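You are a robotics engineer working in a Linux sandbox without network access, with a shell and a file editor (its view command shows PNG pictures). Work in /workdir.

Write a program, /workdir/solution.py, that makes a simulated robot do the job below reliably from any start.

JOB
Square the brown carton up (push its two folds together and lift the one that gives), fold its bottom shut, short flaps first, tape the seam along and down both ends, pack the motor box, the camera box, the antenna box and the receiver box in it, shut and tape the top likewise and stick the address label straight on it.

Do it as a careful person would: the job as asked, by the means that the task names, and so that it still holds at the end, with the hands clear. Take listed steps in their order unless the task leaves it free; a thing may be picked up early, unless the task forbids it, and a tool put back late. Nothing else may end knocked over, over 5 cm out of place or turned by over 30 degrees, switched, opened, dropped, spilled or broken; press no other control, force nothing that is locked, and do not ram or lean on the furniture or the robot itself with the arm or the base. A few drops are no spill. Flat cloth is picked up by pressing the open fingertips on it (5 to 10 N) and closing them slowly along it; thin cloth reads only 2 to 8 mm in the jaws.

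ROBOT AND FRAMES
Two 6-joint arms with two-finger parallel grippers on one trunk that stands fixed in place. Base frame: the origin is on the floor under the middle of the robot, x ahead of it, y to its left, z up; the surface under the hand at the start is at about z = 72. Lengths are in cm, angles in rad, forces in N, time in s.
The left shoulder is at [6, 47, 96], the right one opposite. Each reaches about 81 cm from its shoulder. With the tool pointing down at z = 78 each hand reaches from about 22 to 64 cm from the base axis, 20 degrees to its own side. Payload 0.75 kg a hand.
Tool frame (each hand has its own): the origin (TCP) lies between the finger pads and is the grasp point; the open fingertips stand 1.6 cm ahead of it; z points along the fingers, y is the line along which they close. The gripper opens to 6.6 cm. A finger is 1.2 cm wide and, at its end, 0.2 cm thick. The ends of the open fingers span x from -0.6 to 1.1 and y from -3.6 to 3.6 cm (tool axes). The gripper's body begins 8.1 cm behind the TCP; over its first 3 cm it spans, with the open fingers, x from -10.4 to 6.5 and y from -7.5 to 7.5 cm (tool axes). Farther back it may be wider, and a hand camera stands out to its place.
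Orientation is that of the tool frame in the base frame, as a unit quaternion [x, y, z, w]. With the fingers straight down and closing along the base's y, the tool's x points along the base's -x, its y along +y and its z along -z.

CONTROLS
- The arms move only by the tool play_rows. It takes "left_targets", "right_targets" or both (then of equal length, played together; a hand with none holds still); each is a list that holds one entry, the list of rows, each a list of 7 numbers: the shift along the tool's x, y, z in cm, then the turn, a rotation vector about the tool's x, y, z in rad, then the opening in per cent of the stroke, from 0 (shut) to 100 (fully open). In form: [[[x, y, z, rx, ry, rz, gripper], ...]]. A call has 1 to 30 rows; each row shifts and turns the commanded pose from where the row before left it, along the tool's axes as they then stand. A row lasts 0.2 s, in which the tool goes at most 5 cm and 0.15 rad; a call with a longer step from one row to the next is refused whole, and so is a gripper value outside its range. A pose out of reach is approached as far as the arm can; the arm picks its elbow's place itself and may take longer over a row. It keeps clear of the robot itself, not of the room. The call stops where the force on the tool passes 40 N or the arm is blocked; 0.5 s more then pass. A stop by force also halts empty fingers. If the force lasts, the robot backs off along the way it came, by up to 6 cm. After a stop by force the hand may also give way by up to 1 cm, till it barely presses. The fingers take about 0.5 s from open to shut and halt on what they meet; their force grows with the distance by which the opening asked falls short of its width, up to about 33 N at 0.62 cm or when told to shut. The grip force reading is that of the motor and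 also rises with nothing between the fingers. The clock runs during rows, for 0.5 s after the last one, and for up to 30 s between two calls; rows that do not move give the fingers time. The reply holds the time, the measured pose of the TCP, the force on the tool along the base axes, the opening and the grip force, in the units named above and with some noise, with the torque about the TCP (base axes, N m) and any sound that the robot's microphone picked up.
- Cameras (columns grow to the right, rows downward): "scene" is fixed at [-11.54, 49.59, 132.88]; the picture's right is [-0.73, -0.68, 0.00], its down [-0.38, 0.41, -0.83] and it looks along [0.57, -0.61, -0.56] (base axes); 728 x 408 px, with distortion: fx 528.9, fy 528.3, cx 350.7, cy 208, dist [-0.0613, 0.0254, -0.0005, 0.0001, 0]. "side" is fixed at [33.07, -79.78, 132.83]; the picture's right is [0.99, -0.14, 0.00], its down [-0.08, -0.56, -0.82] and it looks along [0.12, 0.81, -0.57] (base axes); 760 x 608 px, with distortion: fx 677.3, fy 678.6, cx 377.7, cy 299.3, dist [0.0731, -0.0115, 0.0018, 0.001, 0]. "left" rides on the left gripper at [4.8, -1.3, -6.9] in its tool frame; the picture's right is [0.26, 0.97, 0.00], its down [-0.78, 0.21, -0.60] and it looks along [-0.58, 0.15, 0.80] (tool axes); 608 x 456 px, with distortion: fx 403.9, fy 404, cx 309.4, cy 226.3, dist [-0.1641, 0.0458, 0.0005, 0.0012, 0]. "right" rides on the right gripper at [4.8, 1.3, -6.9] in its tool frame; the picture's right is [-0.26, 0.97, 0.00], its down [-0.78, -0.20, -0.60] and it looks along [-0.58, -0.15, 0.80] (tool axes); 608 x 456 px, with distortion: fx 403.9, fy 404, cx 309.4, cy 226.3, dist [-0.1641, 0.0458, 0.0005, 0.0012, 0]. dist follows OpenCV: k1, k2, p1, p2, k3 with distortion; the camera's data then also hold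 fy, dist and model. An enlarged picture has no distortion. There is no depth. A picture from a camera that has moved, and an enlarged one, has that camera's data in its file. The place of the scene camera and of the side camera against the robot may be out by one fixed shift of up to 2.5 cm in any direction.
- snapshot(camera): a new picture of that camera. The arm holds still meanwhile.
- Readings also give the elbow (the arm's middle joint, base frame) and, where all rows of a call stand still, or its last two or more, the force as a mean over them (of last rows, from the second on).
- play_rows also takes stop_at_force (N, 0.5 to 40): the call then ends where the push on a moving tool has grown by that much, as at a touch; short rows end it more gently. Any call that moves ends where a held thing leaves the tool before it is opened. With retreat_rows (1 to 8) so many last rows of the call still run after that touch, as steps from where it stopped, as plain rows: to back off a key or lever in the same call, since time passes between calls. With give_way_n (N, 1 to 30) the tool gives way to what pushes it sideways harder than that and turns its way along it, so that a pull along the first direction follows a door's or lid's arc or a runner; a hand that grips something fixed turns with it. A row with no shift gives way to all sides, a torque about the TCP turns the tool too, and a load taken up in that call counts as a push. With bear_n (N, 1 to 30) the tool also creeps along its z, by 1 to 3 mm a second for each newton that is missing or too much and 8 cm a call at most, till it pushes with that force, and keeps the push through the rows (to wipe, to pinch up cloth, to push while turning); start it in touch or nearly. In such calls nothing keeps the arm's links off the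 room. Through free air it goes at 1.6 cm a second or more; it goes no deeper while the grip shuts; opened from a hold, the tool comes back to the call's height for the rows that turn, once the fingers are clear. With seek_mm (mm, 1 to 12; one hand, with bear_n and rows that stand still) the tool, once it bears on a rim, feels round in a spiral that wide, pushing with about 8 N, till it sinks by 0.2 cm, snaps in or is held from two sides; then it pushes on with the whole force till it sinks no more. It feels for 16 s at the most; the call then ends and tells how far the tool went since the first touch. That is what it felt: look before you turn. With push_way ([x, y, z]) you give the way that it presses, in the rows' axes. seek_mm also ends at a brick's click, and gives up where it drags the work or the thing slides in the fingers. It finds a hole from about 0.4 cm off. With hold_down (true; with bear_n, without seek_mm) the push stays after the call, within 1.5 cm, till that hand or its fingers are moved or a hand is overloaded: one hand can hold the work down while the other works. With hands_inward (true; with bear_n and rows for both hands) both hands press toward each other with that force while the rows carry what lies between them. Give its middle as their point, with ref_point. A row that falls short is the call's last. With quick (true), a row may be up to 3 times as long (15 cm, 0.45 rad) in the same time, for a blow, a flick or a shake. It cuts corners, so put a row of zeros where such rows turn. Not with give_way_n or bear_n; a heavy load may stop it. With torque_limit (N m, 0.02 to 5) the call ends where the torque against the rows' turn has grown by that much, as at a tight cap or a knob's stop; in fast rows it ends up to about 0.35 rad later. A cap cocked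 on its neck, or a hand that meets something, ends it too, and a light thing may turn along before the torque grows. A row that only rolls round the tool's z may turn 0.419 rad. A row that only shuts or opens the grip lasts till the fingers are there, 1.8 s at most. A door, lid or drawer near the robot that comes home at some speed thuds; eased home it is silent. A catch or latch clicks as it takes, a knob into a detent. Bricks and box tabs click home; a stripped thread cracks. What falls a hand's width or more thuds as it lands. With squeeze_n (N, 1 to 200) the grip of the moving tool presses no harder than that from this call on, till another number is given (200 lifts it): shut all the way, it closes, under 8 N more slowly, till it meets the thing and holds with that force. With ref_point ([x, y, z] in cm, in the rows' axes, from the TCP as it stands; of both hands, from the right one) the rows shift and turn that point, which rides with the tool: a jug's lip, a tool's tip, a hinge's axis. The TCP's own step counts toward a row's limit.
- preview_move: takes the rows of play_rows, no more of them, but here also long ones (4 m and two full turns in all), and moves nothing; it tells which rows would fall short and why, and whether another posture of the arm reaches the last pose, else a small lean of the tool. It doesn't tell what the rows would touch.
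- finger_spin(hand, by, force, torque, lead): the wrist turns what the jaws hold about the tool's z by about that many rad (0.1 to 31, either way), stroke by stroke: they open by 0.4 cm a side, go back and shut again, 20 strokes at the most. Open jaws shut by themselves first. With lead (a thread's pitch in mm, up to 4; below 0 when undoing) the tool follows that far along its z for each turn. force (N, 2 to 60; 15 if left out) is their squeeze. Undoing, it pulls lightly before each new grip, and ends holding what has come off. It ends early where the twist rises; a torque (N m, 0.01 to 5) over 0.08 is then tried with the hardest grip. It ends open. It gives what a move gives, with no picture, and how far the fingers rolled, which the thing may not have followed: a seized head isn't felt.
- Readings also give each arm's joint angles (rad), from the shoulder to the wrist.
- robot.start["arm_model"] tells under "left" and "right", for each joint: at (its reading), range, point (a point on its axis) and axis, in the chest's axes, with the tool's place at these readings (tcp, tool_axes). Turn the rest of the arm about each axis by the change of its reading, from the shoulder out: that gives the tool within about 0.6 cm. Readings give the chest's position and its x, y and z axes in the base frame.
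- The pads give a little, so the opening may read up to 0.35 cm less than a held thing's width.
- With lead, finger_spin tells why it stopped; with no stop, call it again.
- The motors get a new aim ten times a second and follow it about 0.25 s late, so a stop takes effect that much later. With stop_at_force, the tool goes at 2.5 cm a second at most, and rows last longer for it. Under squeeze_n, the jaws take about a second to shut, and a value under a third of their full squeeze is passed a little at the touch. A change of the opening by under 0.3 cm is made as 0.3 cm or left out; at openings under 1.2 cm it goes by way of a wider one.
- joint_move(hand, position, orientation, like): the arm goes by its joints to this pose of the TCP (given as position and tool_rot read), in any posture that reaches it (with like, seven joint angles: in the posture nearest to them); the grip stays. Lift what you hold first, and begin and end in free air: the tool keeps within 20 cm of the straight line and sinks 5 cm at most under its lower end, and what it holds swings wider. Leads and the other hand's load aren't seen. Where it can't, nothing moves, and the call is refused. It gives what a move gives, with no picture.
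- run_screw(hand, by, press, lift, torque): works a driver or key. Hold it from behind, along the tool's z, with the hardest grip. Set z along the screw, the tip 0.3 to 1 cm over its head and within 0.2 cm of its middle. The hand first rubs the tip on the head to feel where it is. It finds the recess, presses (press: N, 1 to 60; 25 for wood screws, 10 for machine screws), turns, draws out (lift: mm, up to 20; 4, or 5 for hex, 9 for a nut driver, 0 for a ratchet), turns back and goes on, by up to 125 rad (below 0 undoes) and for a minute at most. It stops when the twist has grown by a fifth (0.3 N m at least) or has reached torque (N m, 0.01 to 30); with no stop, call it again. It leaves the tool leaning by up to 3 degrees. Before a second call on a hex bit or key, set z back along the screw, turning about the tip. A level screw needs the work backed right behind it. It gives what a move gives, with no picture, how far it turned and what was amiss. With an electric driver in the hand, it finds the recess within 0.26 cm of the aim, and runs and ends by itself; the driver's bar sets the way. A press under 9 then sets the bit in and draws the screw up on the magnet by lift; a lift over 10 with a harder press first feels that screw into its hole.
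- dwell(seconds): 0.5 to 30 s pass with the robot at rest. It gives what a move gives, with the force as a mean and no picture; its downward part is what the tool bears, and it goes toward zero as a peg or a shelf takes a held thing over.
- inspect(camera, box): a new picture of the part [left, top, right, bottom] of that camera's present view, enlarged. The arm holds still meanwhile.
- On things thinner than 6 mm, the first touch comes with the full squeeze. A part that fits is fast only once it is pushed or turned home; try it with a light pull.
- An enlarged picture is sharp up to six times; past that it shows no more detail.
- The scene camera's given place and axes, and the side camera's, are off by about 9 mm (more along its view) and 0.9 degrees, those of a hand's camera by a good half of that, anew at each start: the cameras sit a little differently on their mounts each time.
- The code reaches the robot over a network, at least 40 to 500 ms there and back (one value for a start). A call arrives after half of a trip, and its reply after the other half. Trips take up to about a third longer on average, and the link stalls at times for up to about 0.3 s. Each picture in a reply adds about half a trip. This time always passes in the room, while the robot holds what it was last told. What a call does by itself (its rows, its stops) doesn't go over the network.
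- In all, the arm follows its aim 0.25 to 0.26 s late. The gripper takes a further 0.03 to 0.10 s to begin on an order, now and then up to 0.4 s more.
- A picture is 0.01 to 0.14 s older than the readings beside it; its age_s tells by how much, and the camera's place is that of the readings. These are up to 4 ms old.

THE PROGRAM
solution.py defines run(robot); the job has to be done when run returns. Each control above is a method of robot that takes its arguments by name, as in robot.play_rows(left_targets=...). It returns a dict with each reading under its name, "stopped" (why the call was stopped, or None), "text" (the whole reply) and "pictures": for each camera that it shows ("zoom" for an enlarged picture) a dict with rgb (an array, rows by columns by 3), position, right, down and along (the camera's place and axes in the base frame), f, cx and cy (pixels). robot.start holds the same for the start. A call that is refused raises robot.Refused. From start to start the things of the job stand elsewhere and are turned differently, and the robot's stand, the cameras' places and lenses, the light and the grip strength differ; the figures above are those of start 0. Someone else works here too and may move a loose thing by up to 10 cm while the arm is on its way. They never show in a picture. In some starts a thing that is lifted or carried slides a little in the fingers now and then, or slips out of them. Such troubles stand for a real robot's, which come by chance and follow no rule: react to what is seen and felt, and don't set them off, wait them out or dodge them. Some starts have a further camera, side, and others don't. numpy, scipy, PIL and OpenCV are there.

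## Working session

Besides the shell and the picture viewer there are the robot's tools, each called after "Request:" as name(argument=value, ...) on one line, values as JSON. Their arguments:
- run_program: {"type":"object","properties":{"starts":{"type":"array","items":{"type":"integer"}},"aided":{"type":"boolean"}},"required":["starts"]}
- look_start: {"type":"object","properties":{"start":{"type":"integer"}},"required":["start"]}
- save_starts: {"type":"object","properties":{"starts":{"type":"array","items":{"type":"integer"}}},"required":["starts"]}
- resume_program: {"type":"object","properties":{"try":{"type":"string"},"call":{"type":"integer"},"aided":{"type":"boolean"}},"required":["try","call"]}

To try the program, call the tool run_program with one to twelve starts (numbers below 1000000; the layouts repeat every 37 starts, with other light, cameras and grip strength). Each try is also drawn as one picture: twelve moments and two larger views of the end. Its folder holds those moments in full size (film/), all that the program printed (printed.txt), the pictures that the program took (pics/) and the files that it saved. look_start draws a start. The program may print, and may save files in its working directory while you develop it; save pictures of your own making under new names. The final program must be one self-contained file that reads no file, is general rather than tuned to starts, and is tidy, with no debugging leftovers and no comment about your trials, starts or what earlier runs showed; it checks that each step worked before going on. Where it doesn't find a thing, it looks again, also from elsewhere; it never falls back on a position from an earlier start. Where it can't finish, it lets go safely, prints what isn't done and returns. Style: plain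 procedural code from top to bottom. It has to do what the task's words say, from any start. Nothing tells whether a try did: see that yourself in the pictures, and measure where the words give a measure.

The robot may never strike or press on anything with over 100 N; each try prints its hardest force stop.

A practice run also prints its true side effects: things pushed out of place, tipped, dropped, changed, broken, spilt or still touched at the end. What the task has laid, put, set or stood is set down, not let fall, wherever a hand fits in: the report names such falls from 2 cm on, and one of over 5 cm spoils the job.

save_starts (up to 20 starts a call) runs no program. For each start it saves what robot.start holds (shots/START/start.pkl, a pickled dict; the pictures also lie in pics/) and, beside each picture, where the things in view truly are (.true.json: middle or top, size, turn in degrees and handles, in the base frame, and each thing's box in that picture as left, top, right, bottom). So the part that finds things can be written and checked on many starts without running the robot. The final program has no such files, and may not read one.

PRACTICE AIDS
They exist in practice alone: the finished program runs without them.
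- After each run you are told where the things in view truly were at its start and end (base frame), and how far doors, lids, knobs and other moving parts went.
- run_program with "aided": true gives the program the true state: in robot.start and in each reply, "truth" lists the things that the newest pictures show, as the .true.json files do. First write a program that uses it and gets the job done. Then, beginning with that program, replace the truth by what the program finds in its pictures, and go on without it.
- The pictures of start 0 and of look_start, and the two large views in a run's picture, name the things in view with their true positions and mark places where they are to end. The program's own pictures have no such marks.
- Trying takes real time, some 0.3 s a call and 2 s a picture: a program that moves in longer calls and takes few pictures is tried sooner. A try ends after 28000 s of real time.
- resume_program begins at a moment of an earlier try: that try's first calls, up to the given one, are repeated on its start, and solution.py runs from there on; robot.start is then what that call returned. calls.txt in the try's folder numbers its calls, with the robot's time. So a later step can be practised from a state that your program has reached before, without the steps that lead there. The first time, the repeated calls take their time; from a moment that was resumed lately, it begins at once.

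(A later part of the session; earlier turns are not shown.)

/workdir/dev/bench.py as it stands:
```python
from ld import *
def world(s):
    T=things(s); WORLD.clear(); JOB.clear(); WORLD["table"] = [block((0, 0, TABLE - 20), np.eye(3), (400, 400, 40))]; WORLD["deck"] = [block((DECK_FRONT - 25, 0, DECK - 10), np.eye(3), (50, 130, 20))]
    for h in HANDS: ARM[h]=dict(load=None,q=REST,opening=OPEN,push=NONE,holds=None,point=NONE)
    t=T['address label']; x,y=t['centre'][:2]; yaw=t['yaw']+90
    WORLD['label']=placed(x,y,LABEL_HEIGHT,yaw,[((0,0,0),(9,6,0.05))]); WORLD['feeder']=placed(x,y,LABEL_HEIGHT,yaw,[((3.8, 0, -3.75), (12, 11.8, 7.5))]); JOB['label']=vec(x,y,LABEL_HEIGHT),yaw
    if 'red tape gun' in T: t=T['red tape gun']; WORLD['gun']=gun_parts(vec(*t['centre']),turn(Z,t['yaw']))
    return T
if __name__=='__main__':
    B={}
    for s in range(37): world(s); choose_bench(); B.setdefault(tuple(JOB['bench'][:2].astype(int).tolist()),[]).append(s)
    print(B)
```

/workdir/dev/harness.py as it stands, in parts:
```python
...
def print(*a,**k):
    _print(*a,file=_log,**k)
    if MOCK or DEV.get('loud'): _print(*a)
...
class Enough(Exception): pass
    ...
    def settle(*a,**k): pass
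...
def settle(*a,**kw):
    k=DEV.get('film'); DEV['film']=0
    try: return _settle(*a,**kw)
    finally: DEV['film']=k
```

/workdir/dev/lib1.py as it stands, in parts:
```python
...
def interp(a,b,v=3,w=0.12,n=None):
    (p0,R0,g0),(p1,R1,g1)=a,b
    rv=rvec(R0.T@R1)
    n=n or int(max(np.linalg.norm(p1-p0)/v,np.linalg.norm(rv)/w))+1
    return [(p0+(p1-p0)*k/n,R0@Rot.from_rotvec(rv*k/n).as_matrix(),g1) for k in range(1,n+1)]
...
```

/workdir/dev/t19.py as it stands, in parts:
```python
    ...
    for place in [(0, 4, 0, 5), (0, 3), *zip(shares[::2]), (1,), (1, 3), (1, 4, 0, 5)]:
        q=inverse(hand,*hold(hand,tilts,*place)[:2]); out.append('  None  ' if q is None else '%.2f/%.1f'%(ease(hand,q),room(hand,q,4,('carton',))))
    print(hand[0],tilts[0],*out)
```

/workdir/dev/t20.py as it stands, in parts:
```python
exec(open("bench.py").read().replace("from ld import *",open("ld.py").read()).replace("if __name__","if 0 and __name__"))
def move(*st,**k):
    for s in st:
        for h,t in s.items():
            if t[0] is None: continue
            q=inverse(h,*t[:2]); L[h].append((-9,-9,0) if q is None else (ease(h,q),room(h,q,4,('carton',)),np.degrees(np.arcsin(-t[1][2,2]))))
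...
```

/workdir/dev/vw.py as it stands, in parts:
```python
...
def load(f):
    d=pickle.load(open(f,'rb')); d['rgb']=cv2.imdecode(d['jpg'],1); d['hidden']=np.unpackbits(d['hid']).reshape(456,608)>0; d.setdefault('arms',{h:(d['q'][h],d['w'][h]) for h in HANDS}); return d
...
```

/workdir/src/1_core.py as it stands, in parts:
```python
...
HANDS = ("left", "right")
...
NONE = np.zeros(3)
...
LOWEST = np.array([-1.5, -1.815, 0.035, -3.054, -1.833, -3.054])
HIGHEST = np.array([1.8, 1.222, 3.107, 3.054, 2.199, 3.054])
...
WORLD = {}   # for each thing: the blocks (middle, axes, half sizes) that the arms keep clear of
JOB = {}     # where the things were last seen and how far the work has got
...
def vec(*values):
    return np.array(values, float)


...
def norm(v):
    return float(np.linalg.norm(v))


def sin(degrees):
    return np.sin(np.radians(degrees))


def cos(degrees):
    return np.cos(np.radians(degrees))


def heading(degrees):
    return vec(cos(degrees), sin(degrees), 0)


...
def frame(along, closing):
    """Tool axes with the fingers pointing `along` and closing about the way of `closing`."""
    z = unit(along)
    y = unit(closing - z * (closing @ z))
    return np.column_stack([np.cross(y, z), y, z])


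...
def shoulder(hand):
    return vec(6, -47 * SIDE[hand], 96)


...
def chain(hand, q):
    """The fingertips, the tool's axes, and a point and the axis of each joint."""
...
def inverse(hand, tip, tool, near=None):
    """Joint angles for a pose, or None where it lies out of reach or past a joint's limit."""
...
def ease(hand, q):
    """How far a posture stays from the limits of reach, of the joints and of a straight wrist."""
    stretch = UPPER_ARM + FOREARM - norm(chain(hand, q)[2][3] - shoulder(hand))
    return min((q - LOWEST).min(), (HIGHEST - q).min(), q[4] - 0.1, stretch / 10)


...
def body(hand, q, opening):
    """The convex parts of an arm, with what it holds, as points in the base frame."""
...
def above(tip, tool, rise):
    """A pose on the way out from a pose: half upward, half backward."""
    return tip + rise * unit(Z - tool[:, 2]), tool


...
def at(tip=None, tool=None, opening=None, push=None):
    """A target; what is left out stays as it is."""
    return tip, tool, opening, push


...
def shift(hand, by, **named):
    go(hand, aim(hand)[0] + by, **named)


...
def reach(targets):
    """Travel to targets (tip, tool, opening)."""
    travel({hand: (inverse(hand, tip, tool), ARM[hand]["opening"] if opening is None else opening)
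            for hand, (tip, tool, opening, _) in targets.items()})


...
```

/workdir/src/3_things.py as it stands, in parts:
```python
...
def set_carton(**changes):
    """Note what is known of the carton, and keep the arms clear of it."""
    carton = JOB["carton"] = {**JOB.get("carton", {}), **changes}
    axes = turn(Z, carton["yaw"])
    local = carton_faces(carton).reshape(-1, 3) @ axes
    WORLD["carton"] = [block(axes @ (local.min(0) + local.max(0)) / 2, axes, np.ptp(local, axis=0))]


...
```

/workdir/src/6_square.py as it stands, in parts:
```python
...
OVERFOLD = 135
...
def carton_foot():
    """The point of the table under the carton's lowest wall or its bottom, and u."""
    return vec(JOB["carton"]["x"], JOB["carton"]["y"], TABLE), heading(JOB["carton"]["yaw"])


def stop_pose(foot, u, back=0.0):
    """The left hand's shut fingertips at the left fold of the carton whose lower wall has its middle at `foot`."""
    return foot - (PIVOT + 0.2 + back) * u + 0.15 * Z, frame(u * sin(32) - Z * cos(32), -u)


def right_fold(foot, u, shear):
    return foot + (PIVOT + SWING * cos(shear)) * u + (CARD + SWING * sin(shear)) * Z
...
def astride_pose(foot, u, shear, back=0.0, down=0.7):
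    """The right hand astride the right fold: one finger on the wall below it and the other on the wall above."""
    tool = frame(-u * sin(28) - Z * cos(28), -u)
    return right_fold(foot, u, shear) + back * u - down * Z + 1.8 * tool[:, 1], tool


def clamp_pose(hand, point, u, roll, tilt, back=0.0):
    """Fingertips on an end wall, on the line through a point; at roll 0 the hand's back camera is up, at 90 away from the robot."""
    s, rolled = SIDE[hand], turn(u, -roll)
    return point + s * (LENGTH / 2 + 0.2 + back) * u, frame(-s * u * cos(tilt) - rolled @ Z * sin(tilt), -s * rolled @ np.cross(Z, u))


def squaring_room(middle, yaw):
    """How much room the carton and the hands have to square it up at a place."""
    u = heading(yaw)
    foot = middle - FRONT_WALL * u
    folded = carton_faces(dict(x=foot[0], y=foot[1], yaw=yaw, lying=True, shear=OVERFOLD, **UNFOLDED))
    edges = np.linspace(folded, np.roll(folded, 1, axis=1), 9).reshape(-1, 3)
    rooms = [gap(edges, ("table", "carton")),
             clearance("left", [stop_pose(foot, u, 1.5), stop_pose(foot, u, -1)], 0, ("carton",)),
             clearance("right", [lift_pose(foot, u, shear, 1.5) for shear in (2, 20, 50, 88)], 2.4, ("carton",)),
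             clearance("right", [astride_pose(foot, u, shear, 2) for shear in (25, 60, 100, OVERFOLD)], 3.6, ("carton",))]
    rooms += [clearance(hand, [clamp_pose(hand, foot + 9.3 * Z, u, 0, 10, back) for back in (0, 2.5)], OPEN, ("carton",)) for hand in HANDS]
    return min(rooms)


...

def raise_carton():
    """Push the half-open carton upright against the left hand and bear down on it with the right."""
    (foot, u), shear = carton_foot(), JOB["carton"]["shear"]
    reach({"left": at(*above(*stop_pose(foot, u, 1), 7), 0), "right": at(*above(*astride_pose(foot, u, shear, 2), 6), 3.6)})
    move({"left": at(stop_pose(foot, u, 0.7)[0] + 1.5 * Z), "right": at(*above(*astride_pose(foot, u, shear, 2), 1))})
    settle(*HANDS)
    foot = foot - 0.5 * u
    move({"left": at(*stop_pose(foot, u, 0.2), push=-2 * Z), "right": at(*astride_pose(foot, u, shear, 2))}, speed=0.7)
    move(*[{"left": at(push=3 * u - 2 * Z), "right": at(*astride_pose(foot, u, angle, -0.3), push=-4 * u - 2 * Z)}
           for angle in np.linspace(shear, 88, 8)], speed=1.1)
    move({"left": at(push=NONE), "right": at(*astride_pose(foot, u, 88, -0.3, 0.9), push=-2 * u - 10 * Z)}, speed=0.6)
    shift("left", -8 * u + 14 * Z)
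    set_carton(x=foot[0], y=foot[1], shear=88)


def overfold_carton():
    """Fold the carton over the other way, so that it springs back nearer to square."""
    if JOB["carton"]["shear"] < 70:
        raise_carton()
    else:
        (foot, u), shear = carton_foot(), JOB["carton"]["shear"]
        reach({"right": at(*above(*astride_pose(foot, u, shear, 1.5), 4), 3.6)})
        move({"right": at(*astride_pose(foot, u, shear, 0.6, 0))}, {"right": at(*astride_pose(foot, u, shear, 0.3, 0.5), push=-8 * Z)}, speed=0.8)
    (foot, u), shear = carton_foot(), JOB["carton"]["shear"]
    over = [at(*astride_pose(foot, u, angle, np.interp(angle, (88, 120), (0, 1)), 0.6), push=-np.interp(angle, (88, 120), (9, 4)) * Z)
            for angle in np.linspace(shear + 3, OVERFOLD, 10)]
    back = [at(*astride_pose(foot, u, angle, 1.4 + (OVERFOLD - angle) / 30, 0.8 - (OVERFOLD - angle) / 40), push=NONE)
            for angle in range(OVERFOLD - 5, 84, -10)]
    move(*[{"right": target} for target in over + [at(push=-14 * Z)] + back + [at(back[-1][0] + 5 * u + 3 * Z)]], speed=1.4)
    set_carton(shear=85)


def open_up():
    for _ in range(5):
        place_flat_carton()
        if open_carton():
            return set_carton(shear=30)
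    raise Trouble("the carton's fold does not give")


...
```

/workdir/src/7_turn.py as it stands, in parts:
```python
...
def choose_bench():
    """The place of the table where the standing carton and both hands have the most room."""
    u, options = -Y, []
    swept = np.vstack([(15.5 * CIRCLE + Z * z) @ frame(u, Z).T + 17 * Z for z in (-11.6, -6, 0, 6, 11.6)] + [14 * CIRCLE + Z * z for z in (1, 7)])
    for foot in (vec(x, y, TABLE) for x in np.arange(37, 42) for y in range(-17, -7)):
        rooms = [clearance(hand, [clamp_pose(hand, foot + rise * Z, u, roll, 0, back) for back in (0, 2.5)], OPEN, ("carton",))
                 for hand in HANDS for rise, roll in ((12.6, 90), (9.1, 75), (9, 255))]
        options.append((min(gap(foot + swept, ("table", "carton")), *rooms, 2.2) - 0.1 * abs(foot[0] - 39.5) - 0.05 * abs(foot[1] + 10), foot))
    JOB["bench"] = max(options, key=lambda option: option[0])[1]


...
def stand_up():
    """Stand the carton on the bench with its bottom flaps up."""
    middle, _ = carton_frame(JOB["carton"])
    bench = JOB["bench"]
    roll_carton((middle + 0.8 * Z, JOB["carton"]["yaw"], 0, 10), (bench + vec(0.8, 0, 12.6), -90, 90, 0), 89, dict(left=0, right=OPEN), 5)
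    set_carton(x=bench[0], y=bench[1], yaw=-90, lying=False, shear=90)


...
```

```bash
cd /workdir && cat runs/112_start7/log.txt | cut -c1-200
```

```text
   film 191 [37.7, -4.3, 72.2] -92.0 0 S 84.6 l [38.3  9.1 80.8] e[0.  0.1 0.1] r [ 37.4 -17.6  80.9] e[-0.   0.5  0.3]
   film 194 [37.7, -4.3, 72.2] -92.0 0 S 84.6 l [38.   7.2 80.7] e[-0.2 -0.   0.1] r [ 37.5 -16.3  80.5] e[-0.  -0.  -0.1]
   film 196 [37.6, -4.2, 72.2] -92.0 0 S 84.5 l [37.5  6.5 80.8] e[-0.7 -0.7  0.2] r [ 37.3 -15.9  80.6] e[-0.2  0.4 -0.1]
   film 198 [37.8, -4.0, 77.5] -92.0 2 S 84.5 l [37.4  6.6 86.2] e[-0.8 -0.6 -0. ] r [ 37.2 -15.8  85.8] e[-0.3  0.4 -0.4]
   film 200 [37.1, -4.4, 80.2] -92.0 3 S 84.5 l [37.3  6.1 89. ] e[-0.9 -0.6  0. ] r [ 37.  -16.4  88.6] e[-0.6  0.5 -0.4]
   film 202 [34.5, -5.4, 80.8] -92.0 20 S 84.5 l [37.4  5.  89.2] e[-0.7 -0.6  0.2] r [ 37.1 -17.4  88.9] e[-0.5  0.6 -0.1]
   film 204 [31.8, -6.5, 82.1] -92.0 39 S 84.5 l [37.2  3.9 89.1] e[-0.8 -0.6  0.1] r [ 37.2 -18.5  89. ] e[-0.4  0.5 -0. ]
   film 206 [29.9, -7.7, 84.1] -92.0 57 S 84.5 l [37.3  2.9 89.2] e[-0.7 -0.6  0.2] r [ 37.3 -19.6  89. ] e[-0.4  0.5 -0. ]
   film 208 [28.6, -9.0, 86.5] -91.0 75 S 85.7 l [37.2  1.7 89.2] e[-0.7 -0.6  0.2] r [ 37.3 -20.7  88.9] e[-0.5  0.5 -0.1]
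   film 210 [28.5, -9.8, 84.9] -90.0 78 S 85.7 l [36.9  1.2 87. ] e[-0.9 -0.6  0.1] r [ 37.4 -21.3  87. ] e[-0.4  0.5  0.1]
   film 212 [28.5, -9.9, 84.4] -90.0 80 S 86.1 l [37.1  1.1 86.2] e[-0.7 -0.7  0.4] r [ 37.5 -21.3  86.1] e[-0.3  0.4  0.3]
   film 214 [28.6, -10.1, 84.6] -88.0 90 S 85.7 l [37.   1.1 84.7] e[-0.8 -0.7  0.1] r [ 37.6 -21.3  84.8] e[-0.2  0.4  0.2]
   film 216 [28.6, -10.1, 84.6] -88.0 90 S 85.7 l [37.5  2.4 84.4] e[-0.3 -0.2 -0.2] r [ 37.8 -22.6  84.8] e[0.  0.1 0.2]
   film 218 [28.6, -10.1, 84.6] -88.0 90 S 85.7 l [37.5  2.9 84.5] e[-0.3 -0.2 -0.1] r [ 37.7 -23.   84.7] e[-0.1  0.1  0.1]
   film 220 [28.6, -10.1, 84.6] -88.0 90 S 85.7 l [37.5  5.  89.4] e[-0.3 -0.1 -0.2] r [ 37.7 -25.   89.5] e[-0.1  0.  -0.1]
   carton [28.6, -10.1, 84.6] -88.0 90 Bb=0 Fb=0.1 Lb=0 Rb=0
CHECKPOINT fold_flaps1 call 220 t=411.4 real=316
```

```bash
cd /workdir && python3 - <<'E'
import pickle,glob
for r in ('105_start0','110_start6','110_start4','110_start7','110_start9'):
    o=[]
    for f in sorted(glob.glob(f'runs/{r}/ck_*.pkl'),key=lambda f:pickle.load(open(f,'rb'))['n']):
        c=pickle.load(open(f,'rb')); T=c['T']
        if 'carton' in c['JOB']: o.append('%s %s/%.0f'%(f.split('ck_')[1][:-4],T['brown carton right wall']['now'],c['JOB']['carton']['shear']))
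    print(r,*o,sep=' | ')
    for f in sorted(glob.glob(f'runs/{r}/view_*.pkl')):
        v=pickle.load(open(f,'rb')); k=v['job'].get('carton')
        if k and k['lying'] and k['shear']>10: print('  ',v['n'],v['hand'],'true',v['truth']['brown carton right wall']['now'],'prev est %.0f'%k['shear'],end=';')
    print()
E
```

```text
105_start0 | square_up1 24.8/30 | stand_up1 88.2/88 | fold_flaps1 89.3/90 | tape_half1 88.4/90 | tape_half2 88.4/90 | turn_over1 89.4/90 |  89.4/90 |  89.4/90 |  89.4/90 |  89.4/90 | fold_flaps2 89.4/90 | tape_half3 89.4/90 | tape_half4 89.4/90 |  89.2/90 | travel1 89.3/90 | end 89.3/90
   110 left true 24.8 prev est 30;   111 right true 24.8 prev est 30;   122 left true 78.9 prev est 85;   123 right true 78.9 prev est 85;   129 left true 85.0 prev est 85;   130 right true 85.0 prev est 85;   136 left true 88.2 prev est 85;   137 right true 88.2 prev est 85;
110_start6 | square_up1 25.1/30 | stand_up1 88.8/88 | fold_flaps1 89.7/90 | tape_half1 88.4/90 | tape_half2 88.4/90 | end 89.7/90
   117 left true 25.1 prev est 30;   118 right true 25.1 prev est 30;   131 left true 80.0 prev est 85;   132 right true 80.0 prev est 85;   138 left true 86.0 prev est 85;   139 right true 86.0 prev est 85;   141 left true 86.0 prev est 87;   142 right true 86.0 prev est 87;   148 left true 88.8 prev est 85;   149 right true 88.8 prev est 85;
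110_start4 | square_up1 24.9/30 | stand_up1 87.0/88 | fold_flaps1 87.7/90 | tape_half1 88.5/90 | tape_half2 88.3/90 | turn_over1 88.5/90 |  88.5/90 |  88.5/90 |  88.5/90 |  88.5/90 | fold_flaps2 88.5/90 | tape_half3 89.0/90 | tape_half4 88.8/90 | end 88.8/90
   110 left true 24.9 prev est 30;   111 right true 24.9 prev est 30;   122 left true 69.8 prev est 85;   123 right true 68.0 prev est 85;   125 left true 68.0 prev est 71;   126 right true 68.0 prev est 71;   132 left true 83.8 prev est 85;   133 right true 83.8 prev est 85;   139 left true 86.1 prev est 85;   140 right true 86.1 prev est 85;   146 left true 87.0 prev est 85;   147 right true 87.0 prev est 85;
110_start7 | square_up1 24.1/30 | stand_up1 84.6/88 | fold_flaps1 56.8/90 | end 56.8/90
   155 left true 24.1 prev est 30;   156 right true 24.1 prev est 30;   168 left true 32.4 prev est 85;   169 right true 32.4 prev est 85;   180 left true 78.9 prev est 85;   181 right true 78.9 prev est 85;   187 left true 84.6 prev est 85;   188 right true 84.6 prev est 85;
110_start9 | square_up1 23.9/30 | stand_up1 30.9/155 | end 11.1/155
   118 left true 23.9 prev est 30;   119 right true 23.9 prev est 30;   130 left true 30.9 prev est 85;   131 right true 30.9 prev est 85;
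```

```bash
cd /workdir && python3 - <<'E'
p='src/6_square.py'; s=open(p).read()
s=s.replace('''def stop_pose(foot, u, back=0.0):''','''def stop_pose(foot, u, back=0.0, lean=32):''').replace("frame(u * sin(32) - Z * cos(32), -u)\n\n\ndef right_fold","frame(u * sin(lean) - Z * cos(lean), -u)\n\n\ndef right_fold")
s=s.replace("[stop_pose(foot, u, 1.5), stop_pose(foot, u, -1)]","[stop_pose(foot, u, 1.5), stop_pose(foot, u, -1), stop_pose(foot, u, 1.5, 45)]")
a=s.index("def raise_carton"); b=s.index("def open_up")
s=s[:a]+'''def raise_carton():
    """Push the half-open carton just past upright against the left hand and bear down on it with the right."""
    (foot, u), shear = carton_foot(), JOB["carton"]["shear"]
    reach({"left": at(*above(*stop_pose(foot, u, 1, 45), 7), 0), "right": at(*above(*astride_pose(foot, u, shear, 2), 6), 3.6)})
    move({"left": at(stop_pose(foot, u, 0.7)[0] + 1.5 * Z), "right": at(*above(*astride_pose(foot, u, shear, 2), 1))})
    settle(*HANDS)
    foot = foot - 0.5 * u
    move({"left": at(stop_pose(foot, u, 0.2)[0], push=-2 * Z), "right": at(*astride_pose(foot, u, shear, 2))}, speed=0.7)
    move(*[{"left": at(push=4 * u - 2 * Z),
            "right": at(*astride_pose(foot, u, angle, -0.3), push=-5 * u - np.interp(angle, (75, 97), (2, 11)) * Z)}
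           for angle in np.linspace(shear, 97, 9)], speed=1.1)
    move({"left": at(push=NONE), "right": at(push=-4 * u - 13 * Z)}, speed=0.6)
    shift("left", -8 * u + 14 * Z)
    set_carton(x=foot[0], y=foot[1], shear=97)


def overfold_carton():
    """Fold the carton over the other way, so that it springs back nearer to square."""
    if JOB["carton"]["shear"] < 70:
        raise_carton()
    else:
        (foot, u), shear = carton_foot(), JOB["carton"]["shear"]
        reach({"right": at(*above(*astride_pose(foot, u, shear, 1.5), 4), 3.6)})
        move({"right": at(*astride_pose(foot, u, shear, 0.6, 0))}, {"right": at(*astride_pose(foot, u, shear, 0.3, 0.5), push=-8 * Z)}, speed=0.8)
    (foot, u), shear = carton_foot(), JOB["carton"]["shear"]
    over = [at(*astride_pose(foot, u, angle, np.interp(angle, (97, 120), (0, 1)), 0.6), push=-np.interp(angle, (102, 125), (13, 5)) * Z)
            for angle in np.linspace(shear + 3, OVERFOLD, 10)]
    back = [at(*astride_pose(foot, u, angle, 1.4 + (OVERFOLD - angle) / 30, 0.8 - (OVERFOLD - angle) / 40), push=NONE)
            for angle in range(OVERFOLD - 5, 84, -10)]
    move(*[{"right": target} for target in over + [at(push=-14 * Z)] + back + [at(back[-1][0] + 5 * u + 3 * Z)]], speed=1.4)
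    set_carton(shear=85)


'''+s[b:]
open(p,'w').write(s)
E
FILM="overfold_carton:3" dev/r 110_start9/ck_square_up1.pkl stand_up1 && python3 dev/mock.py 9 110_start9/ck_square_up1.pkl 2>&1 | tail -5
```

```text
09:31:12
CHECKPOINT stand_up1 call 126 t=226.8 real=1
END square_up1 t 226.8 calls 126 real 1
MOCK OK 10 calls 226.8 s
```

Request:
resume_program(try="110_start9", call=116, aided=true)

```text
start 9: the program ran to its end; ended at 266 s after 98 calls; force stops 0; side effects: ct motor is still touched; ct camera is still touched; ct antenna is still touched; ct receiver is still touched; picture: runs/113_start9/film.png
truly, at the start (base frame, cm): brown carton middle [34.1, -11.4, 72.2], turned -73.0 degrees; motor box middle [30.7, 24.1, 74.0], turned 43.0 degrees; brown carton inside top [29.8, -12.7, 79.8], turned -73.0 degrees; camera box middle [50.5, 6.1, 73.8], turned -89.0 degrees; antenna box middle [29.5, 13.4, 73.4], turned -95.0 degrees; receiver box middle [37.3, 12.8, 73.2], turned -108.0 degrees; address label middle [56.6, 19.2, 79.5], turned -91.0 degrees; brown carton front top flap middle [42.6, -8.9, 72.2], turned to 0.0 degrees (shut 90.0, open 0.0); brown carton left wall middle [33.1, -8.0, 72.8], turned to 2.0 degrees (shut 90.0, open 0.0); brown carton left top flap middle [41.3, -5.6, 72.8], turned to 0.0 degrees (shut 90.0, open 0.0); brown carton back wall middle [38.4, -25.8, 73.1], turned to 178.0 degrees (shut 90.0, open 0.0); brown carton back top flap middle [46.9, -23.2, 73.1], turned to 0.0 degrees (shut 90.0, open 0.0); brown carton front bottom flap middle [25.6, -13.9, 72.2], turned to 0.0 degrees (shut 90.0, open 0.0); brown carton right wall middle [39.4, -29.1, 72.4], turned to 2.0 degrees (shut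 90.0, open 0.0); brown carton left bottom flap middle [25.0, -10.4, 72.8], turned to 0.0 degrees (shut 90.0, open 0.0); brown carton right top flap middle [47.5, -26.7, 72.4], turned to -0.0 degrees (shut 90.0, open 0.0)
truly, at the end (base frame, cm): brown carton middle [38.7, -7.2, 72.2], turned -91.0 degrees; motor box middle [14.2, 4.8, 85.3], turned 0.0 degrees; brown carton inside top [34.3, -7.1, 79.8], turned -91.0 degrees; camera box middle [14.2, -4.9, 85.1], turned 179.0 degrees; antenna box middle [4.5, 4.6, 84.7], turned 180.0 degrees; receiver box middle [4.3, -4.9, 84.5], turned 179.0 degrees; address label middle [56.6, 19.2, 79.5], turned -91.0 degrees; brown carton back bottom flap middle [29.9, -6.9, 87.5], turned to 0.0 degrees (shut 90.0, open 0.0); brown carton left wall middle [38.9, 4.0, 79.9], turned to 90.5 degrees (shut 90.0, open 0.0); brown carton back wall middle [38.7, -7.1, 87.5], turned to 89.5 degrees (shut 90.0, open 0.0); brown carton left top flap middle [47.4, 3.9, 79.9], turned to 0.0 degrees (shut 90.0, open 0.0); brown carton left bottom flap middle [30.4, 4.2, 79.9], turned to 0.0 degrees (shut 90.0, open 0.0); brown carton back top flap middle [47.6, -7.2, 87.5], turned to 0.0 degrees (shut 90.0, open 0.0); brown carton right bottom flap middle [30.1, -18.2, 79.9], turned to -0.0 degrees (shut 90.0, open 0.0); brown carton right wall middle [38.6, -18.3, 79.9], turned to 90.5 degrees (shut 90.0, open 0.0); brown carton right top flap middle [47.1, -18.5, 79.9], turned to -0.0 degrees (shut 90.0, open 0.0)
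truly, parts that move: brown carton front top flap turns from 90 (shut) to 0 (open) degrees: 0 at the start, 0 to 0.1 on the way, 0.1 at the end; brown carton left wall turns from 90 (shut) to 0 (open) degrees: 2 at the start, 2 to 135 on the way, 90.5 at the end; brown carton left top flap turns from 90 (shut) to 0 (open) degrees: 0 at the start, 0 to 0 on the way, 0 at the end; brown carton back wall turns from 90 (shut) to 0 (open) degrees: 178 at the start, 45 to 178 on the way, 89.5 at the end; brown carton back top flap turns from 90 (shut) to 0 (open) degrees: 0 at the start, 0 to 0 on the way, 0 at the end; brown carton front bottom flap turns from 90 (shut) to 0 (open) degrees: 0 at the start, 0 to 0.4 on the way, 0.4 at the end; brown carton right wall turns from 90 (shut) to 0 (open) degrees: 2 at the start, 2 to 135 on the way, 90.5 at the end; brown carton left bottom flap turns from 90 (shut) to 0 (open) degrees: 0 at the start, 0 to 0 on the way, 0 at the end
END square_up1 t 266.2 calls 214 real 211
```

```bash
cd /workdir && cat runs/113_start9/log.txt | cut -c1-170 | head -70
```

```text
     201.5 carton  x 37.9 y -7.4 yaw -89.6 S24 err [-0.6 -0.2 -0.1] yaw -0.6 q=0.96 cpu 0.2
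   film 122 [38.5, -7.4, 72.2] -89.0 0 S 23.9 l [38.1  4.5 73.9] e[ 0.2 -0.   0.2] r [ 38.3 -32.5  79.7] e[0.2 0.2 0.2]
   film 125 [38.5, -7.4, 72.2] -89.0 0 S 23.9 l [37.8  4.5 72. ] e[-0.1  0.  -0.2] r [ 38.1 -31.8  78.5] e[ 0.   0.2 -0.1]
   film 127 [38.6, -7.0, 72.2] -90.0 0 S 26.6 l [37.6  4.1 72.2] e[-0.2 -0.4  0. ] r [ 37.9 -29.2  78.4] e[-0.2  0.5 -0.1]
   film 129 [38.6, -7.0, 72.2] -90.0 0 S 34.2 l [37.7  4.1 72.2] e[-0.1 -0.4  0. ] r [ 37.8 -28.1  80.1] e[-0.2  0.4 -0.5]
   film 131 [38.6, -7.0, 72.2] -90.0 0 S 44.1 l [37.7  4.1 72.1] e[-0.2 -0.4 -0.1] r [ 37.8 -26.5  82.1] e[-0.3  0.5 -0.4]
   film 133 [38.5, -7.0, 72.2] -90.0 0 S 53.6 l [37.7  4.1 72.1] e[-0.2 -0.4 -0.1] r [ 37.6 -24.8  83.8] e[-0.4  0.6 -0.4]
   film 135 [38.5, -7.1, 72.2] -90.0 0 S 63.1 l [37.7  4.1 72.1] e[-0.2 -0.4 -0.1] r [ 37.7 -22.8  85.2] e[-0.3  0.6 -0.3]
   film 137 [38.5, -7.1, 72.3] -90.0 0 S 72.7 l [37.7  4.1 72.1] e[-0.2 -0.4 -0.1] r [ 37.7 -20.6  86.2] e[-0.4  0.6 -0.3]
   film 139 [38.4, -7.2, 72.4] -90.0 1 S 82.3 l [37.6  4.1 72.1] e[-0.3 -0.4 -0.1] r [ 37.5 -18.4  87. ] e[-0.5  0.6 -0.1]
   film 141 [38.4, -7.2, 72.3] -90.0 0 S 92.6 l [37.6  4.1 72. ] e[-0.3 -0.4 -0.1] r [ 37.4 -16.2  86.8] e[-0.6  0.3 -0.6]
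   film 143 [38.9, -7.1, 72.3] -92.0 1 S 98.8 l [38.5  4.8 72. ] e[ 0.6  0.3 -0.1] r [ 37.8 -14.6  86.6] e[-0.1 -0.5 -0.7]
   film 145 [39.0, -7.1, 72.3] -92.0 1 S 99.3 l [38.5  4.9 72. ] e[ 0.7  0.4 -0.2] r [ 37.9 -14.5  86.5] e[-0.1 -0.3 -0.8]
   film 147 [39.0, -7.1, 72.2] -92.0 0 S 99.7 l [37.7  8.5 78.8] e[-0.1  0.  -0.3] r [ 37.8 -14.4  86.4] e[-0.2 -0.2 -0.9]
   film 149 [39.0, -7.1, 72.2] -92.0 0 S 99.8 l [37.6 12.5 86.1] e[-0.2  0.  -0.1] r [ 37.8 -14.3  86.5] e[-0.2 -0.1 -0.8]
   film 151 [39.0, -7.1, 72.2] -92.0 0 S 103.7 l [37.6 12.6 86.1] e[-0.2  0.1 -0.1] r [ 37.8 -13.5  86.2] e[-0.1 -0.4 -0.8]
   film 153 [39.0, -7.1, 72.2] -92.0 0 S 114.7 l [37.6 12.5 86.1] e[-0.2  0.  -0. ] r [ 37.9 -11.   85.3] e[-0.  -0.4 -0.7]
   film 155 [39.0, -7.1, 72.2] -92.0 0 S 126.3 l [37.6 12.6 86.1] e[-0.2  0.1 -0.1] r [38.  -8.8 83.9] e[ 0.1 -0.5 -0.6]
   film 157 [39.0, -7.0, 72.2] -92.0 0 S 135.0 l [37.6 12.6 86.1] e[-0.2  0.1 -0.1] r [38.1 -7.3 82.5] e[ 0.1 -0.5 -0.7]
   film 159 [39.0, -6.9, 72.2] -92.0 0 S 135.0 l [37.6 12.5 86.2] e[-0.2  0.   0. ] r [38.1 -7.3 82.4] e[ 0.2 -0.5 -0.8]
   film 161 [38.6, -7.5, 72.2] -92.0 0 S 135.0 l [37.6 12.5 86.2] e[-0.2  0.   0. ] r [37.6 -7.9 82.4] e[-0.3 -0.2 -1.3]
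   film 163 [38.8, -7.3, 72.2] -91.0 0 S 126.2 l [37.5 12.6 86.1] e[-0.3  0.1 -0. ] r [38.  -9.1 83.8] e[ 0.   0.1 -0.7]
   film 165 [38.8, -7.3, 72.2] -91.0 0 S 114.0 l [37.5 12.6 86.1] e[-0.3  0.1 -0. ] r [ 38.  -11.6  85.4] e[ 0.   0.1 -0.7]
   film 167 [38.8, -7.3, 72.2] -91.0 0 S 100.6 l [37.5 12.6 86.2] e[-0.3  0.1  0.1] r [ 38.  -14.3  86.7] e[-0.   0.1 -0.6]
   film 169 [38.8, -7.3, 72.2] -91.0 0 S 88.7 l [37.5 12.6 86.2] e[-0.3  0.1  0.1] r [ 38.  -17.2  87.6] e[-0.   0.  -0.6]
   film 171 [38.8, -7.3, 72.2] -91.0 0 S 86.5 l [37.5 12.6 86.2] e[-0.3  0.1  0.1] r [ 38.  -20.2  88.5] e[-0.   0.  -0.6]
   film 173 [38.8, -7.3, 72.2] -91.0 0 S 86.5 l [37.5 12.6 86.2] e[-0.3  0.1  0.1] r [ 38.  -23.2  90.4] e[-0.   0.  -0.5]
   film 175 [38.8, -7.3, 72.2] -91.0 0 S 86.5 l [37.5 12.6 86.2] e[-0.3  0.1  0.1] r [ 38.1 -24.2  90.9] e[-0.  -0.  -0.5]
     242.4 carton  x 38.1 y -7.2 yaw -91.4 S87 err [-0.7  0.1 -0. ] yaw -0.4 q=0.95 cpu 0.3
   film 181 [38.8, -7.3, 72.2] -91.0 0 S 86.5 l [ 38.2  14.5 103.5] e[-0.1  0.2  0.2] r [ 37.9 -18.7  89.7] e[0.1 0.1 0.3]
   film 183 [38.8, -7.3, 72.2] -91.0 0 S 86.5 l [ 38.2  14.5 103.6] e[-0.1  0.2  0.2] r [ 37.8 -17.9  87.9] e[-0.  0.  0.]
   film 185 [38.8, -7.3, 72.2] -91.0 0 S 86.5 l [ 38.2  14.5 103.6] e[-0.   0.2  0.3] r [ 37.7 -18.   87. ] e[-0.2 -0.3 -0.6]
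   film 187 [38.8, -7.3, 72.2] -91.0 0 S 95.4 l [ 38.2  14.5 103.7] e[-0.1  0.2  0.3] r [ 37.6 -15.7  86.7] e[-0.3 -0.4 -0.8]
   film 189 [38.8, -7.3, 72.2] -91.0 0 S 109.3 l [ 38.2  14.5 103.7] e[-0.1  0.2  0.3] r [ 37.7 -12.4  85.9] e[-0.3 -0.3 -0.7]
   film 191 [38.8, -7.2, 72.2] -91.0 0 S 123.6 l [ 38.2  14.5 103.8] e[-0.1  0.2  0.4] r [37.9 -9.4 84.3] e[-0.1 -0.3 -0.5]
   film 193 [38.9, -7.1, 72.2] -91.0 0 S 135.0 l [ 38.2  14.5 103.8] e[-0.1  0.2  0.4] r [38.1 -7.3 82.6] e[-0.  -0.2 -0.6]
   film 195 [38.9, -7.1, 72.2] -91.0 0 S 135.0 l [ 38.2  14.5 103.8] e[-0.1  0.2  0.4] r [38.1 -7.5 82.3] e[-0.  -0.4 -0.8]
   film 197 [38.6, -7.5, 72.2] -91.0 0 S 134.1 l [ 38.2  14.5 103.8] e[-0.1  0.2  0.4] r [37.7 -8.1 82.5] e[-0.4 -0.1 -1.1]
   film 199 [38.8, -7.2, 72.2] -91.0 0 S 124.7 l [ 38.2  14.5 103.9] e[-0.   0.2  0.6] r [38.  -9.3 84.1] e[ 0.   0.1 -0.4]
   film 201 [38.7, -7.2, 72.2] -91.0 0 S 111.8 l [ 38.2  14.5 103.9] e[-0.   0.2  0.6] r [ 37.8 -11.8  85.7] e[-0.1  0.2 -0.4]
   film 203 [38.7, -7.2, 72.2] -91.0 0 S 99.5 l [ 38.2  14.5 103.9] e[-0.   0.2  0.6] r [ 37.9 -14.5  87. ] e[-0.1  0.2 -0.3]
   film 205 [38.7, -7.2, 72.2] -91.0 0 S 90.8 l [ 38.2  14.5 103.9] e[-0.   0.2  0.6] r [ 37.8 -17.2  88. ] e[-0.1  0.3 -0.1]
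   film 207 [38.7, -7.2, 72.2] -91.0 0 S 90.5 l [ 38.2  14.5 103.9] e[-0.   0.2  0.6] r [ 37.6 -20.3  88.8] e[-0.1  0.2 -0.2]
   film 209 [38.7, -7.2, 72.2] -91.0 0 S 90.5 l [ 38.2  14.5 103.9] e[-0.1  0.2  0.6] r [ 37.7 -23.3  90.7] e[-0.   0.2 -0.2]
   film 211 [38.7, -7.2, 72.2] -91.0 0 S 90.5 l [ 38.1  14.5 104. ] e[-0.1  0.2  0.7] r [ 37.7 -24.4  91.2] e[ 0.   0.1 -0.3]
     266.2 carton  x 38.1 y -7.2 yaw -90.9 S91 err [-0.6 -0.  -0. ] yaw 0.1 q=0.95 cpu 0.3
   carton [38.7, -7.2, 72.2] -91.0 0 Bb=0 Fb~0.4 Lb=0 Rb=-0
CHECKPOINT stand_up1 call 214 t=266.2 real=211
```

```bash
cd /workdir/dev && cat > t22.py <<'E'
exec(open("bench.py").read().replace("from ld import *",open("ld.py").read()).replace("if __name__","if 0 and __name__"))
world(0); WORLD.pop('gun',None)
for tilt in (10,5,2,0):
  print('tilt',tilt)
  for x in (35,38,42,45):
    o=[]
    for y in (-3,-8,-15,-22,-27):
      for yaw in (-90,):
        r=[]
        for h in HANDS:
            m=9;lo=99
            for yw in (-80,-90,-100):
              for b in (0,3):
                q=inverse(h,*clamp_pose(h,vec(x,y,80.6),heading(yw),0,tilt,b)); m=min(m,-9 if q is None else ease(h,q))
                if q is not None: lo=min(lo,min(p[:,2].min() for p in body(h,q,6.6))-72)
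            r.append('%.2f/%.1f'%(m,lo))
        o.append(' '.join(r))
    print('  ',x,*o,sep=' | ')
E
python3 t22.py
```

```text
tilt 10
   | 35 | -9.00/3.7 -9.00/3.7 | -9.00/3.7 -9.00/3.7 | 0.09/3.7 -9.00/3.7 | 0.15/3.7 -9.00/3.7 | -9.00/3.7 -9.00/3.7
   | 38 | -9.00/3.7 -9.00/3.7 | 0.09/3.7 -9.00/3.7 | 0.15/3.7 -9.00/3.7 | 0.10/3.7 -9.00/3.7 | -9.00/3.7 0.05/3.7
   | 42 | 0.14/3.7 0.10/3.7 | 0.18/3.7 0.08/3.7 | 0.14/3.7 0.09/3.7 | -9.00/3.7 0.12/3.7 | -9.00/3.7 0.16/3.7
   | 45 | 0.22/3.7 0.19/3.7 | 0.17/3.7 0.17/3.7 | 0.07/3.7 0.18/3.7 | -9.00/3.7 0.21/3.7 | -9.00/3.7 0.23/3.7
tilt 5
   | 35 | -9.00/2.9 -9.00/2.9 | -9.00/2.9 -9.00/2.9 | 0.06/2.9 -9.00/2.9 | 0.11/2.9 -9.00/2.9 | -9.00/2.9 -9.00/2.9
   | 38 | -9.00/2.9 -9.00/2.9 | 0.06/2.9 -9.00/2.9 | 0.12/2.9 -9.00/2.9 | 0.05/2.9 -9.00/2.9 | -9.00/2.9 -9.00/2.9
   | 42 | 0.10/2.9 0.06/2.9 | 0.14/2.9 -9.00/2.9 | 0.09/2.9 -9.00/2.9 | -9.00/2.9 0.08/2.9 | -9.00/2.9 0.13/2.9
   | 45 | 0.17/2.9 0.15/2.9 | 0.12/2.9 0.13/2.9 | -9.00/2.9 0.14/2.9 | -9.00/2.9 0.17/2.9 | -9.00/2.9 0.17/2.9
tilt 2
   | 35 | -9.00/2.4 -9.00/2.4 | -9.00/2.4 -9.00/2.4 | 0.05/2.4 -9.00/2.4 | 0.08/2.4 -9.00/2.4 | -9.00/2.4 -9.00/2.4
   | 38 | -9.00/2.4 -9.00/2.4 | -9.00/2.4 -9.00/2.4 | 0.10/2.4 -9.00/2.4 | -9.00/2.4 -9.00/2.4 | -9.00/2.4 -9.00/2.4
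   | 42 | 0.08/2.4 -9.00/2.4 | 0.12/2.4 -9.00/2.4 | 0.06/2.4 -9.00/2.4 | -9.00/2.4 0.06/2.4 | -9.00/2.4 0.11/2.4
   | 45 | 0.14/2.4 0.12/2.4 | 0.09/2.4 0.11/2.4 | -9.00/2.4 0.12/2.4 | -9.00/2.4 0.15/2.4 | -9.00/2.4 0.14/2.4
tilt 0
   | 35 | -9.00/2.1 -9.00/2.1 | -9.00/2.1 -9.00/2.1 | -9.00/2.1 -9.00/2.1 | 0.06/2.1 -9.00/2.1 | -9.00/2.1 -9.00/2.1
   | 38 | -9.00/2.1 -9.00/2.1 | -9.00/2.1 -9.00/2.1 | 0.09/2.1 -9.00/2.1 | -9.00/2.1 -9.00/2.1 | -9.00/2.1 -9.00/2.1
   | 42 | 0.07/2.1 -9.00/2.1 | 0.11/2.1 -9.00/2.1 | -9.00/2.1 -9.00/2.1 | -9.00/2.1 0.05/2.1 | -9.00/2.1 0.10/2.1
   | 45 | 0.12/2.1 0.11/2.1 | 0.07/2.1 0.10/2.1 | -9.00/2.1 0.11/2.1 | -9.00/2.1 0.14/2.1 | -9.00/2.1 0.12/2.1
```

```bash
cd /workdir/dev && cat > t22.py <<'E'
exec(open("bench.py").read().replace("from ld import *",open("ld.py").read()).replace("if __name__","if 0 and __name__"))
world(0); WORLD.pop('gun',None); print(LOWEST,HIGHEST)
LO,HI=LOWEST.copy(),HIGHEST.copy(); LOWEST-=1; HIGHEST+=1
for h in HANDS:
  for x,y in ((35,-8),(38,-8),(42,-8),(35,-22),(38,-22),(42,-22)):
    for yw in (-80,-90,-100):
        q=inverse(h,*clamp_pose(h,vec(x,y,80.6),heading(yw),0,10,3)); print(h,x,y,yw,q,None if q is None else 'stretch %.1f'%(60.58-norm(chain(h,q)[2][3]-shoulder(h))))
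E
python3 t22.py
```

```text
[-1.5  -1.81  0.04 -3.05 -1.83 -3.05] [1.8  1.22 3.11 3.05 2.2  3.05]
left 35 -8 -80 [ 0.71  0.75  2.21  2.43  1.26 -3.02] stretch 28.3
left 35 -8 -90 [ 0.58  0.79  2.04  2.08  1.23 -2.86] stretch 23.9
left 35 -8 -100 [ 0.51  0.86  1.81  1.79  1.26 -2.67] stretch 18.6
left 38 -8 -80 [ 0.65  0.77  2.13  2.35  1.22 -2.96] stretch 26.1
left 38 -8 -90 [ 0.54  0.82  1.94  2.02  1.21 -2.79] stretch 21.5
left 38 -8 -100 [ 0.48  0.9   1.68  1.74  1.26 -2.59] stretch 16.0
left 42 -8 -80 [ 0.58  0.8   2.    2.25  1.17 -2.87] stretch 23.0
left 42 -8 -90 [ 0.49  0.87  1.79  1.93  1.19 -2.68] stretch 18.2
left 42 -8 -100 [ 0.44  0.97  1.51  1.67  1.27 -2.47] stretch 12.5
left 35 -22 -80 [ 0.98  0.87  1.79  2.63  0.96 -2.91] stretch 18.2
left 35 -22 -90 [ 0.85  0.92  1.63  2.25  0.98 -2.69] stretch 15.0
left 35 -22 -100 [ 0.76  1.02  1.39  1.91  1.05 -2.45] stretch 10.4
left 38 -22 -80 [ 0.92  0.89  1.71  2.54  0.93 -2.84] stretch 16.6
left 38 -22 -90 [ 0.8   0.96  1.53  2.16  0.97 -2.61] stretch 13.0
left 38 -22 -100 [ 0.72  1.08  1.26  1.84  1.06 -2.35] stretch 8.3
left 42 -22 -80 [ 0.85  0.94  1.59  2.42  0.9  -2.75] stretch 14.1
left 42 -22 -90 [ 0.74  1.02  1.38  2.05  0.95 -2.49] stretch 10.3
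left 42 -22 -100 [ 0.67  1.17  1.04  1.73  1.07 -2.21] stretch 5.3
right 35 -8 -80 [ 0.11  0.8   2.01  1.45  1.43 -2.81] stretch 23.3
right 35 -8 -90 [ 0.11  0.74  2.25  1.65  1.38 -2.99] stretch 29.2
right 35 -8 -100 [0.16 0.73 2.46 1.91 1.41 3.1 ] stretch 34.7
right 38 -8 -80 [ 0.1   0.83  1.89  1.43  1.44 -2.72] stretch 20.4
right 38 -8 -90 [ 0.1   0.77  2.14  1.63  1.38 -2.9 ] stretch 26.4
right 38 -8 -100 [ 0.14  0.73  2.36  1.88  1.38 -3.09] stretch 32.0
right 42 -8 -80 [ 0.09  0.89  1.71  1.41  1.46 -2.61] stretch 16.6
right 42 -8 -90 [ 0.09  0.81  1.98  1.59  1.38 -2.78] stretch 22.6
right 42 -8 -100 [ 0.12  0.75  2.22  1.84  1.35 -2.97] stretch 28.4
right 35 -22 -80 [-0.28  0.81  1.96  1.08  1.57 -2.81] stretch 22.1
right 35 -22 -90 [-0.36  0.76  2.18  1.19  1.47 -2.95] stretch 27.5
right 35 -22 -100 [-0.42  0.73  2.39  1.32  1.4  -3.12] stretch 33.0
right 38 -22 -80 [-0.26  0.85  1.84  1.1   1.6  -2.73] stretch 19.3
right 38 -22 -90 [-0.33  0.78  2.08  1.21  1.49 -2.87] stretch 24.8
right 38 -22 -100 [-0.38  0.74  2.3   1.35  1.42 -3.04] stretch 30.5
right 42 -22 -80 [-0.24  0.91  1.66  1.13  1.64 -2.63] stretch 15.6
right 42 -22 -90 [-0.29  0.82  1.92  1.24  1.52 -2.76] stretch 21.2
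right 42 -22 -100 [-0.33  0.76  2.16  1.38  1.43 -2.92] stretch 27.0
```

```bash
cd /workdir && python3 - <<'E'
p='src/6_square.py'; s=open(p).read()
s=s.replace("clamp_pose(hand, foot + 9.3 * Z, u, 0, 10, back)","clamp_pose(hand, foot + 8.6 * Z, u, 15, 4, back)")
s=s.replace('''    move(*[{"right": target} for target in over + [at(push=-14 * Z)] + back + [at(back[-1][0] + 5 * u + 3 * Z)]], speed=1.4)
''','''    crease = [at(push=-12 * Z)] * 25
    move(*[{"right": target} for target in over + crease + back + [at(back[-1][0] + 5 * u + 3 * Z)]], speed=1.4)
''')
open(p,'w').write(s)
p='src/7_turn.py'; s=open(p).read()
s=s.replace("((12.6, 90), (9.1, 75), (9, 255))","((12.6, 108), (9.1, 75), (9, 255))")
s=s.replace('''JOB["carton"]["yaw"], 0, 10), (bench + vec(0.8, 0, 12.6), -90, 90, 0)''','''JOB["carton"]["yaw"], 15, 4), (bench + vec(0.8, 0, 12.6), -90, 108, 0)''')
open(p,'w').write(s)
E
cd dev; cat > t22.py <<'E'
exec(open("bench.py").read().replace("from ld import *",open("ld.py").read()).replace("if __name__","if 0 and __name__"))
world(0); WORLD.pop('gun',None)
for roll,tilt,z in ((15,4,80.6),(20,4,80.6),(108,0,84.6)):
  print('tilt',tilt)
  for x in (35,38,42,45):
    o=[]
    for y in (-3,-8,-15,-22,-27):
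        r=[]
        for h in HANDS:
            m=9;lo=99
            for yw in (-80,-90,-100):
              for b in (0,3):
                q=inverse(h,*clamp_pose(h,vec(x,y,z),heading(yw),roll,tilt,b)); m=min(m,-9 if q is None else ease(h,q))
                if q is not None: lo=min(lo,min(p[:,2].min() for p in body(h,q,6.6))-72)
            r.append('%.2f/%.1f'%(m,lo))
        o.append(' '.join(r))
    print('  ',x,*o,sep=' | ')
E
python3 t22.py; time python3 bench.py
```

```text
tilt 4
   | 35 | 0.20/3.0 0.13/3.0 | 0.26/3.0 0.09/3.0 | 0.20/3.0 0.08/3.0 | 0.09/3.0 0.14/3.0 | -9.00/3.0 0.20/3.0
   | 38 | 0.27/3.0 0.22/3.0 | 0.23/3.0 0.18/3.0 | 0.15/3.0 0.19/3.0 | -9.00/3.0 0.23/3.0 | -9.00/3.0 0.28/3.0
   | 42 | 0.21/3.0 0.24/3.0 | 0.16/3.0 0.26/3.0 | 0.07/3.0 0.26/3.0 | -9.00/3.0 0.24/3.0 | -9.00/3.0 0.21/3.0
   | 45 | 0.15/3.0 0.19/3.0 | 0.10/3.0 0.20/3.0 | -9.00/3.0 0.20/3.0 | -9.00/3.0 0.18/3.0 | -9.00/3.0 0.15/3.0
tilt 4
   | 35 | 0.29/3.1 0.22/3.1 | 0.27/3.1 0.18/3.1 | 0.20/3.1 0.18/3.1 | 0.09/3.1 0.23/3.1 | -9.00/3.1 0.29/3.1
   | 38 | 0.27/3.1 0.30/3.1 | 0.23/3.1 0.28/3.1 | 0.15/3.1 0.28/3.1 | -9.00/3.1 0.30/3.1 | -9.00/3.1 0.27/3.1
   | 42 | 0.20/3.1 0.24/3.1 | 0.16/3.1 0.25/3.1 | 0.07/3.1 0.25/3.1 | -9.00/3.1 0.24/3.1 | -9.00/3.1 0.21/3.1
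   | 45 | 0.15/3.1 0.19/3.1 | 0.10/3.1 0.20/3.1 | -9.00/3.1 0.20/3.1 | -9.00/3.1 0.18/3.1 | -9.00/3.1 0.15/3.1
tilt 0
   | 35 | 0.39/4.8 0.42/4.8 | 0.35/4.8 0.43/4.8 | 0.28/4.8 0.43/4.8 | 0.17/4.8 0.42/4.8 | 0.06/4.8 0.39/4.8
   | 38 | 0.35/4.8 0.38/4.8 | 0.31/4.8 0.40/4.8 | 0.23/4.8 0.40/4.8 | 0.11/4.8 0.38/4.8 | -9.00/4.8 0.35/4.8
   | 42 | 0.28/4.8 0.32/4.8 | 0.24/4.8 0.34/4.8 | 0.15/4.8 0.34/4.8 | -9.00/4.8 0.32/4.8 | -9.00/4.8 0.29/4.8
   | 45 | 0.23/4.8 0.27/4.8 | 0.18/4.8 0.28/4.8 | 0.08/4.8 0.28/4.8 | -9.00/4.8 0.26/4.8 | -9.00/4.8 0.23/4.8
{(37, -10): [0, 7, 12], (39, -10): [1, 4, 5, 6, 8, 16, 19, 21, 22, 25, 27, 28, 29, 32, 34], (37, -17): [2, 10, 13, 14, 20, 36], (38, -17): [3, 31], (38, -10): [9, 26, 33], (38, -9): [11], (37, -15): [15], (39, -11): [17, 18], (37, -16): [23], (38, -15): [24], (37, -11): [30], (39, -13): [35]}
real	0m15.069s
user	0m15.188s
sys	0m0.048s
```

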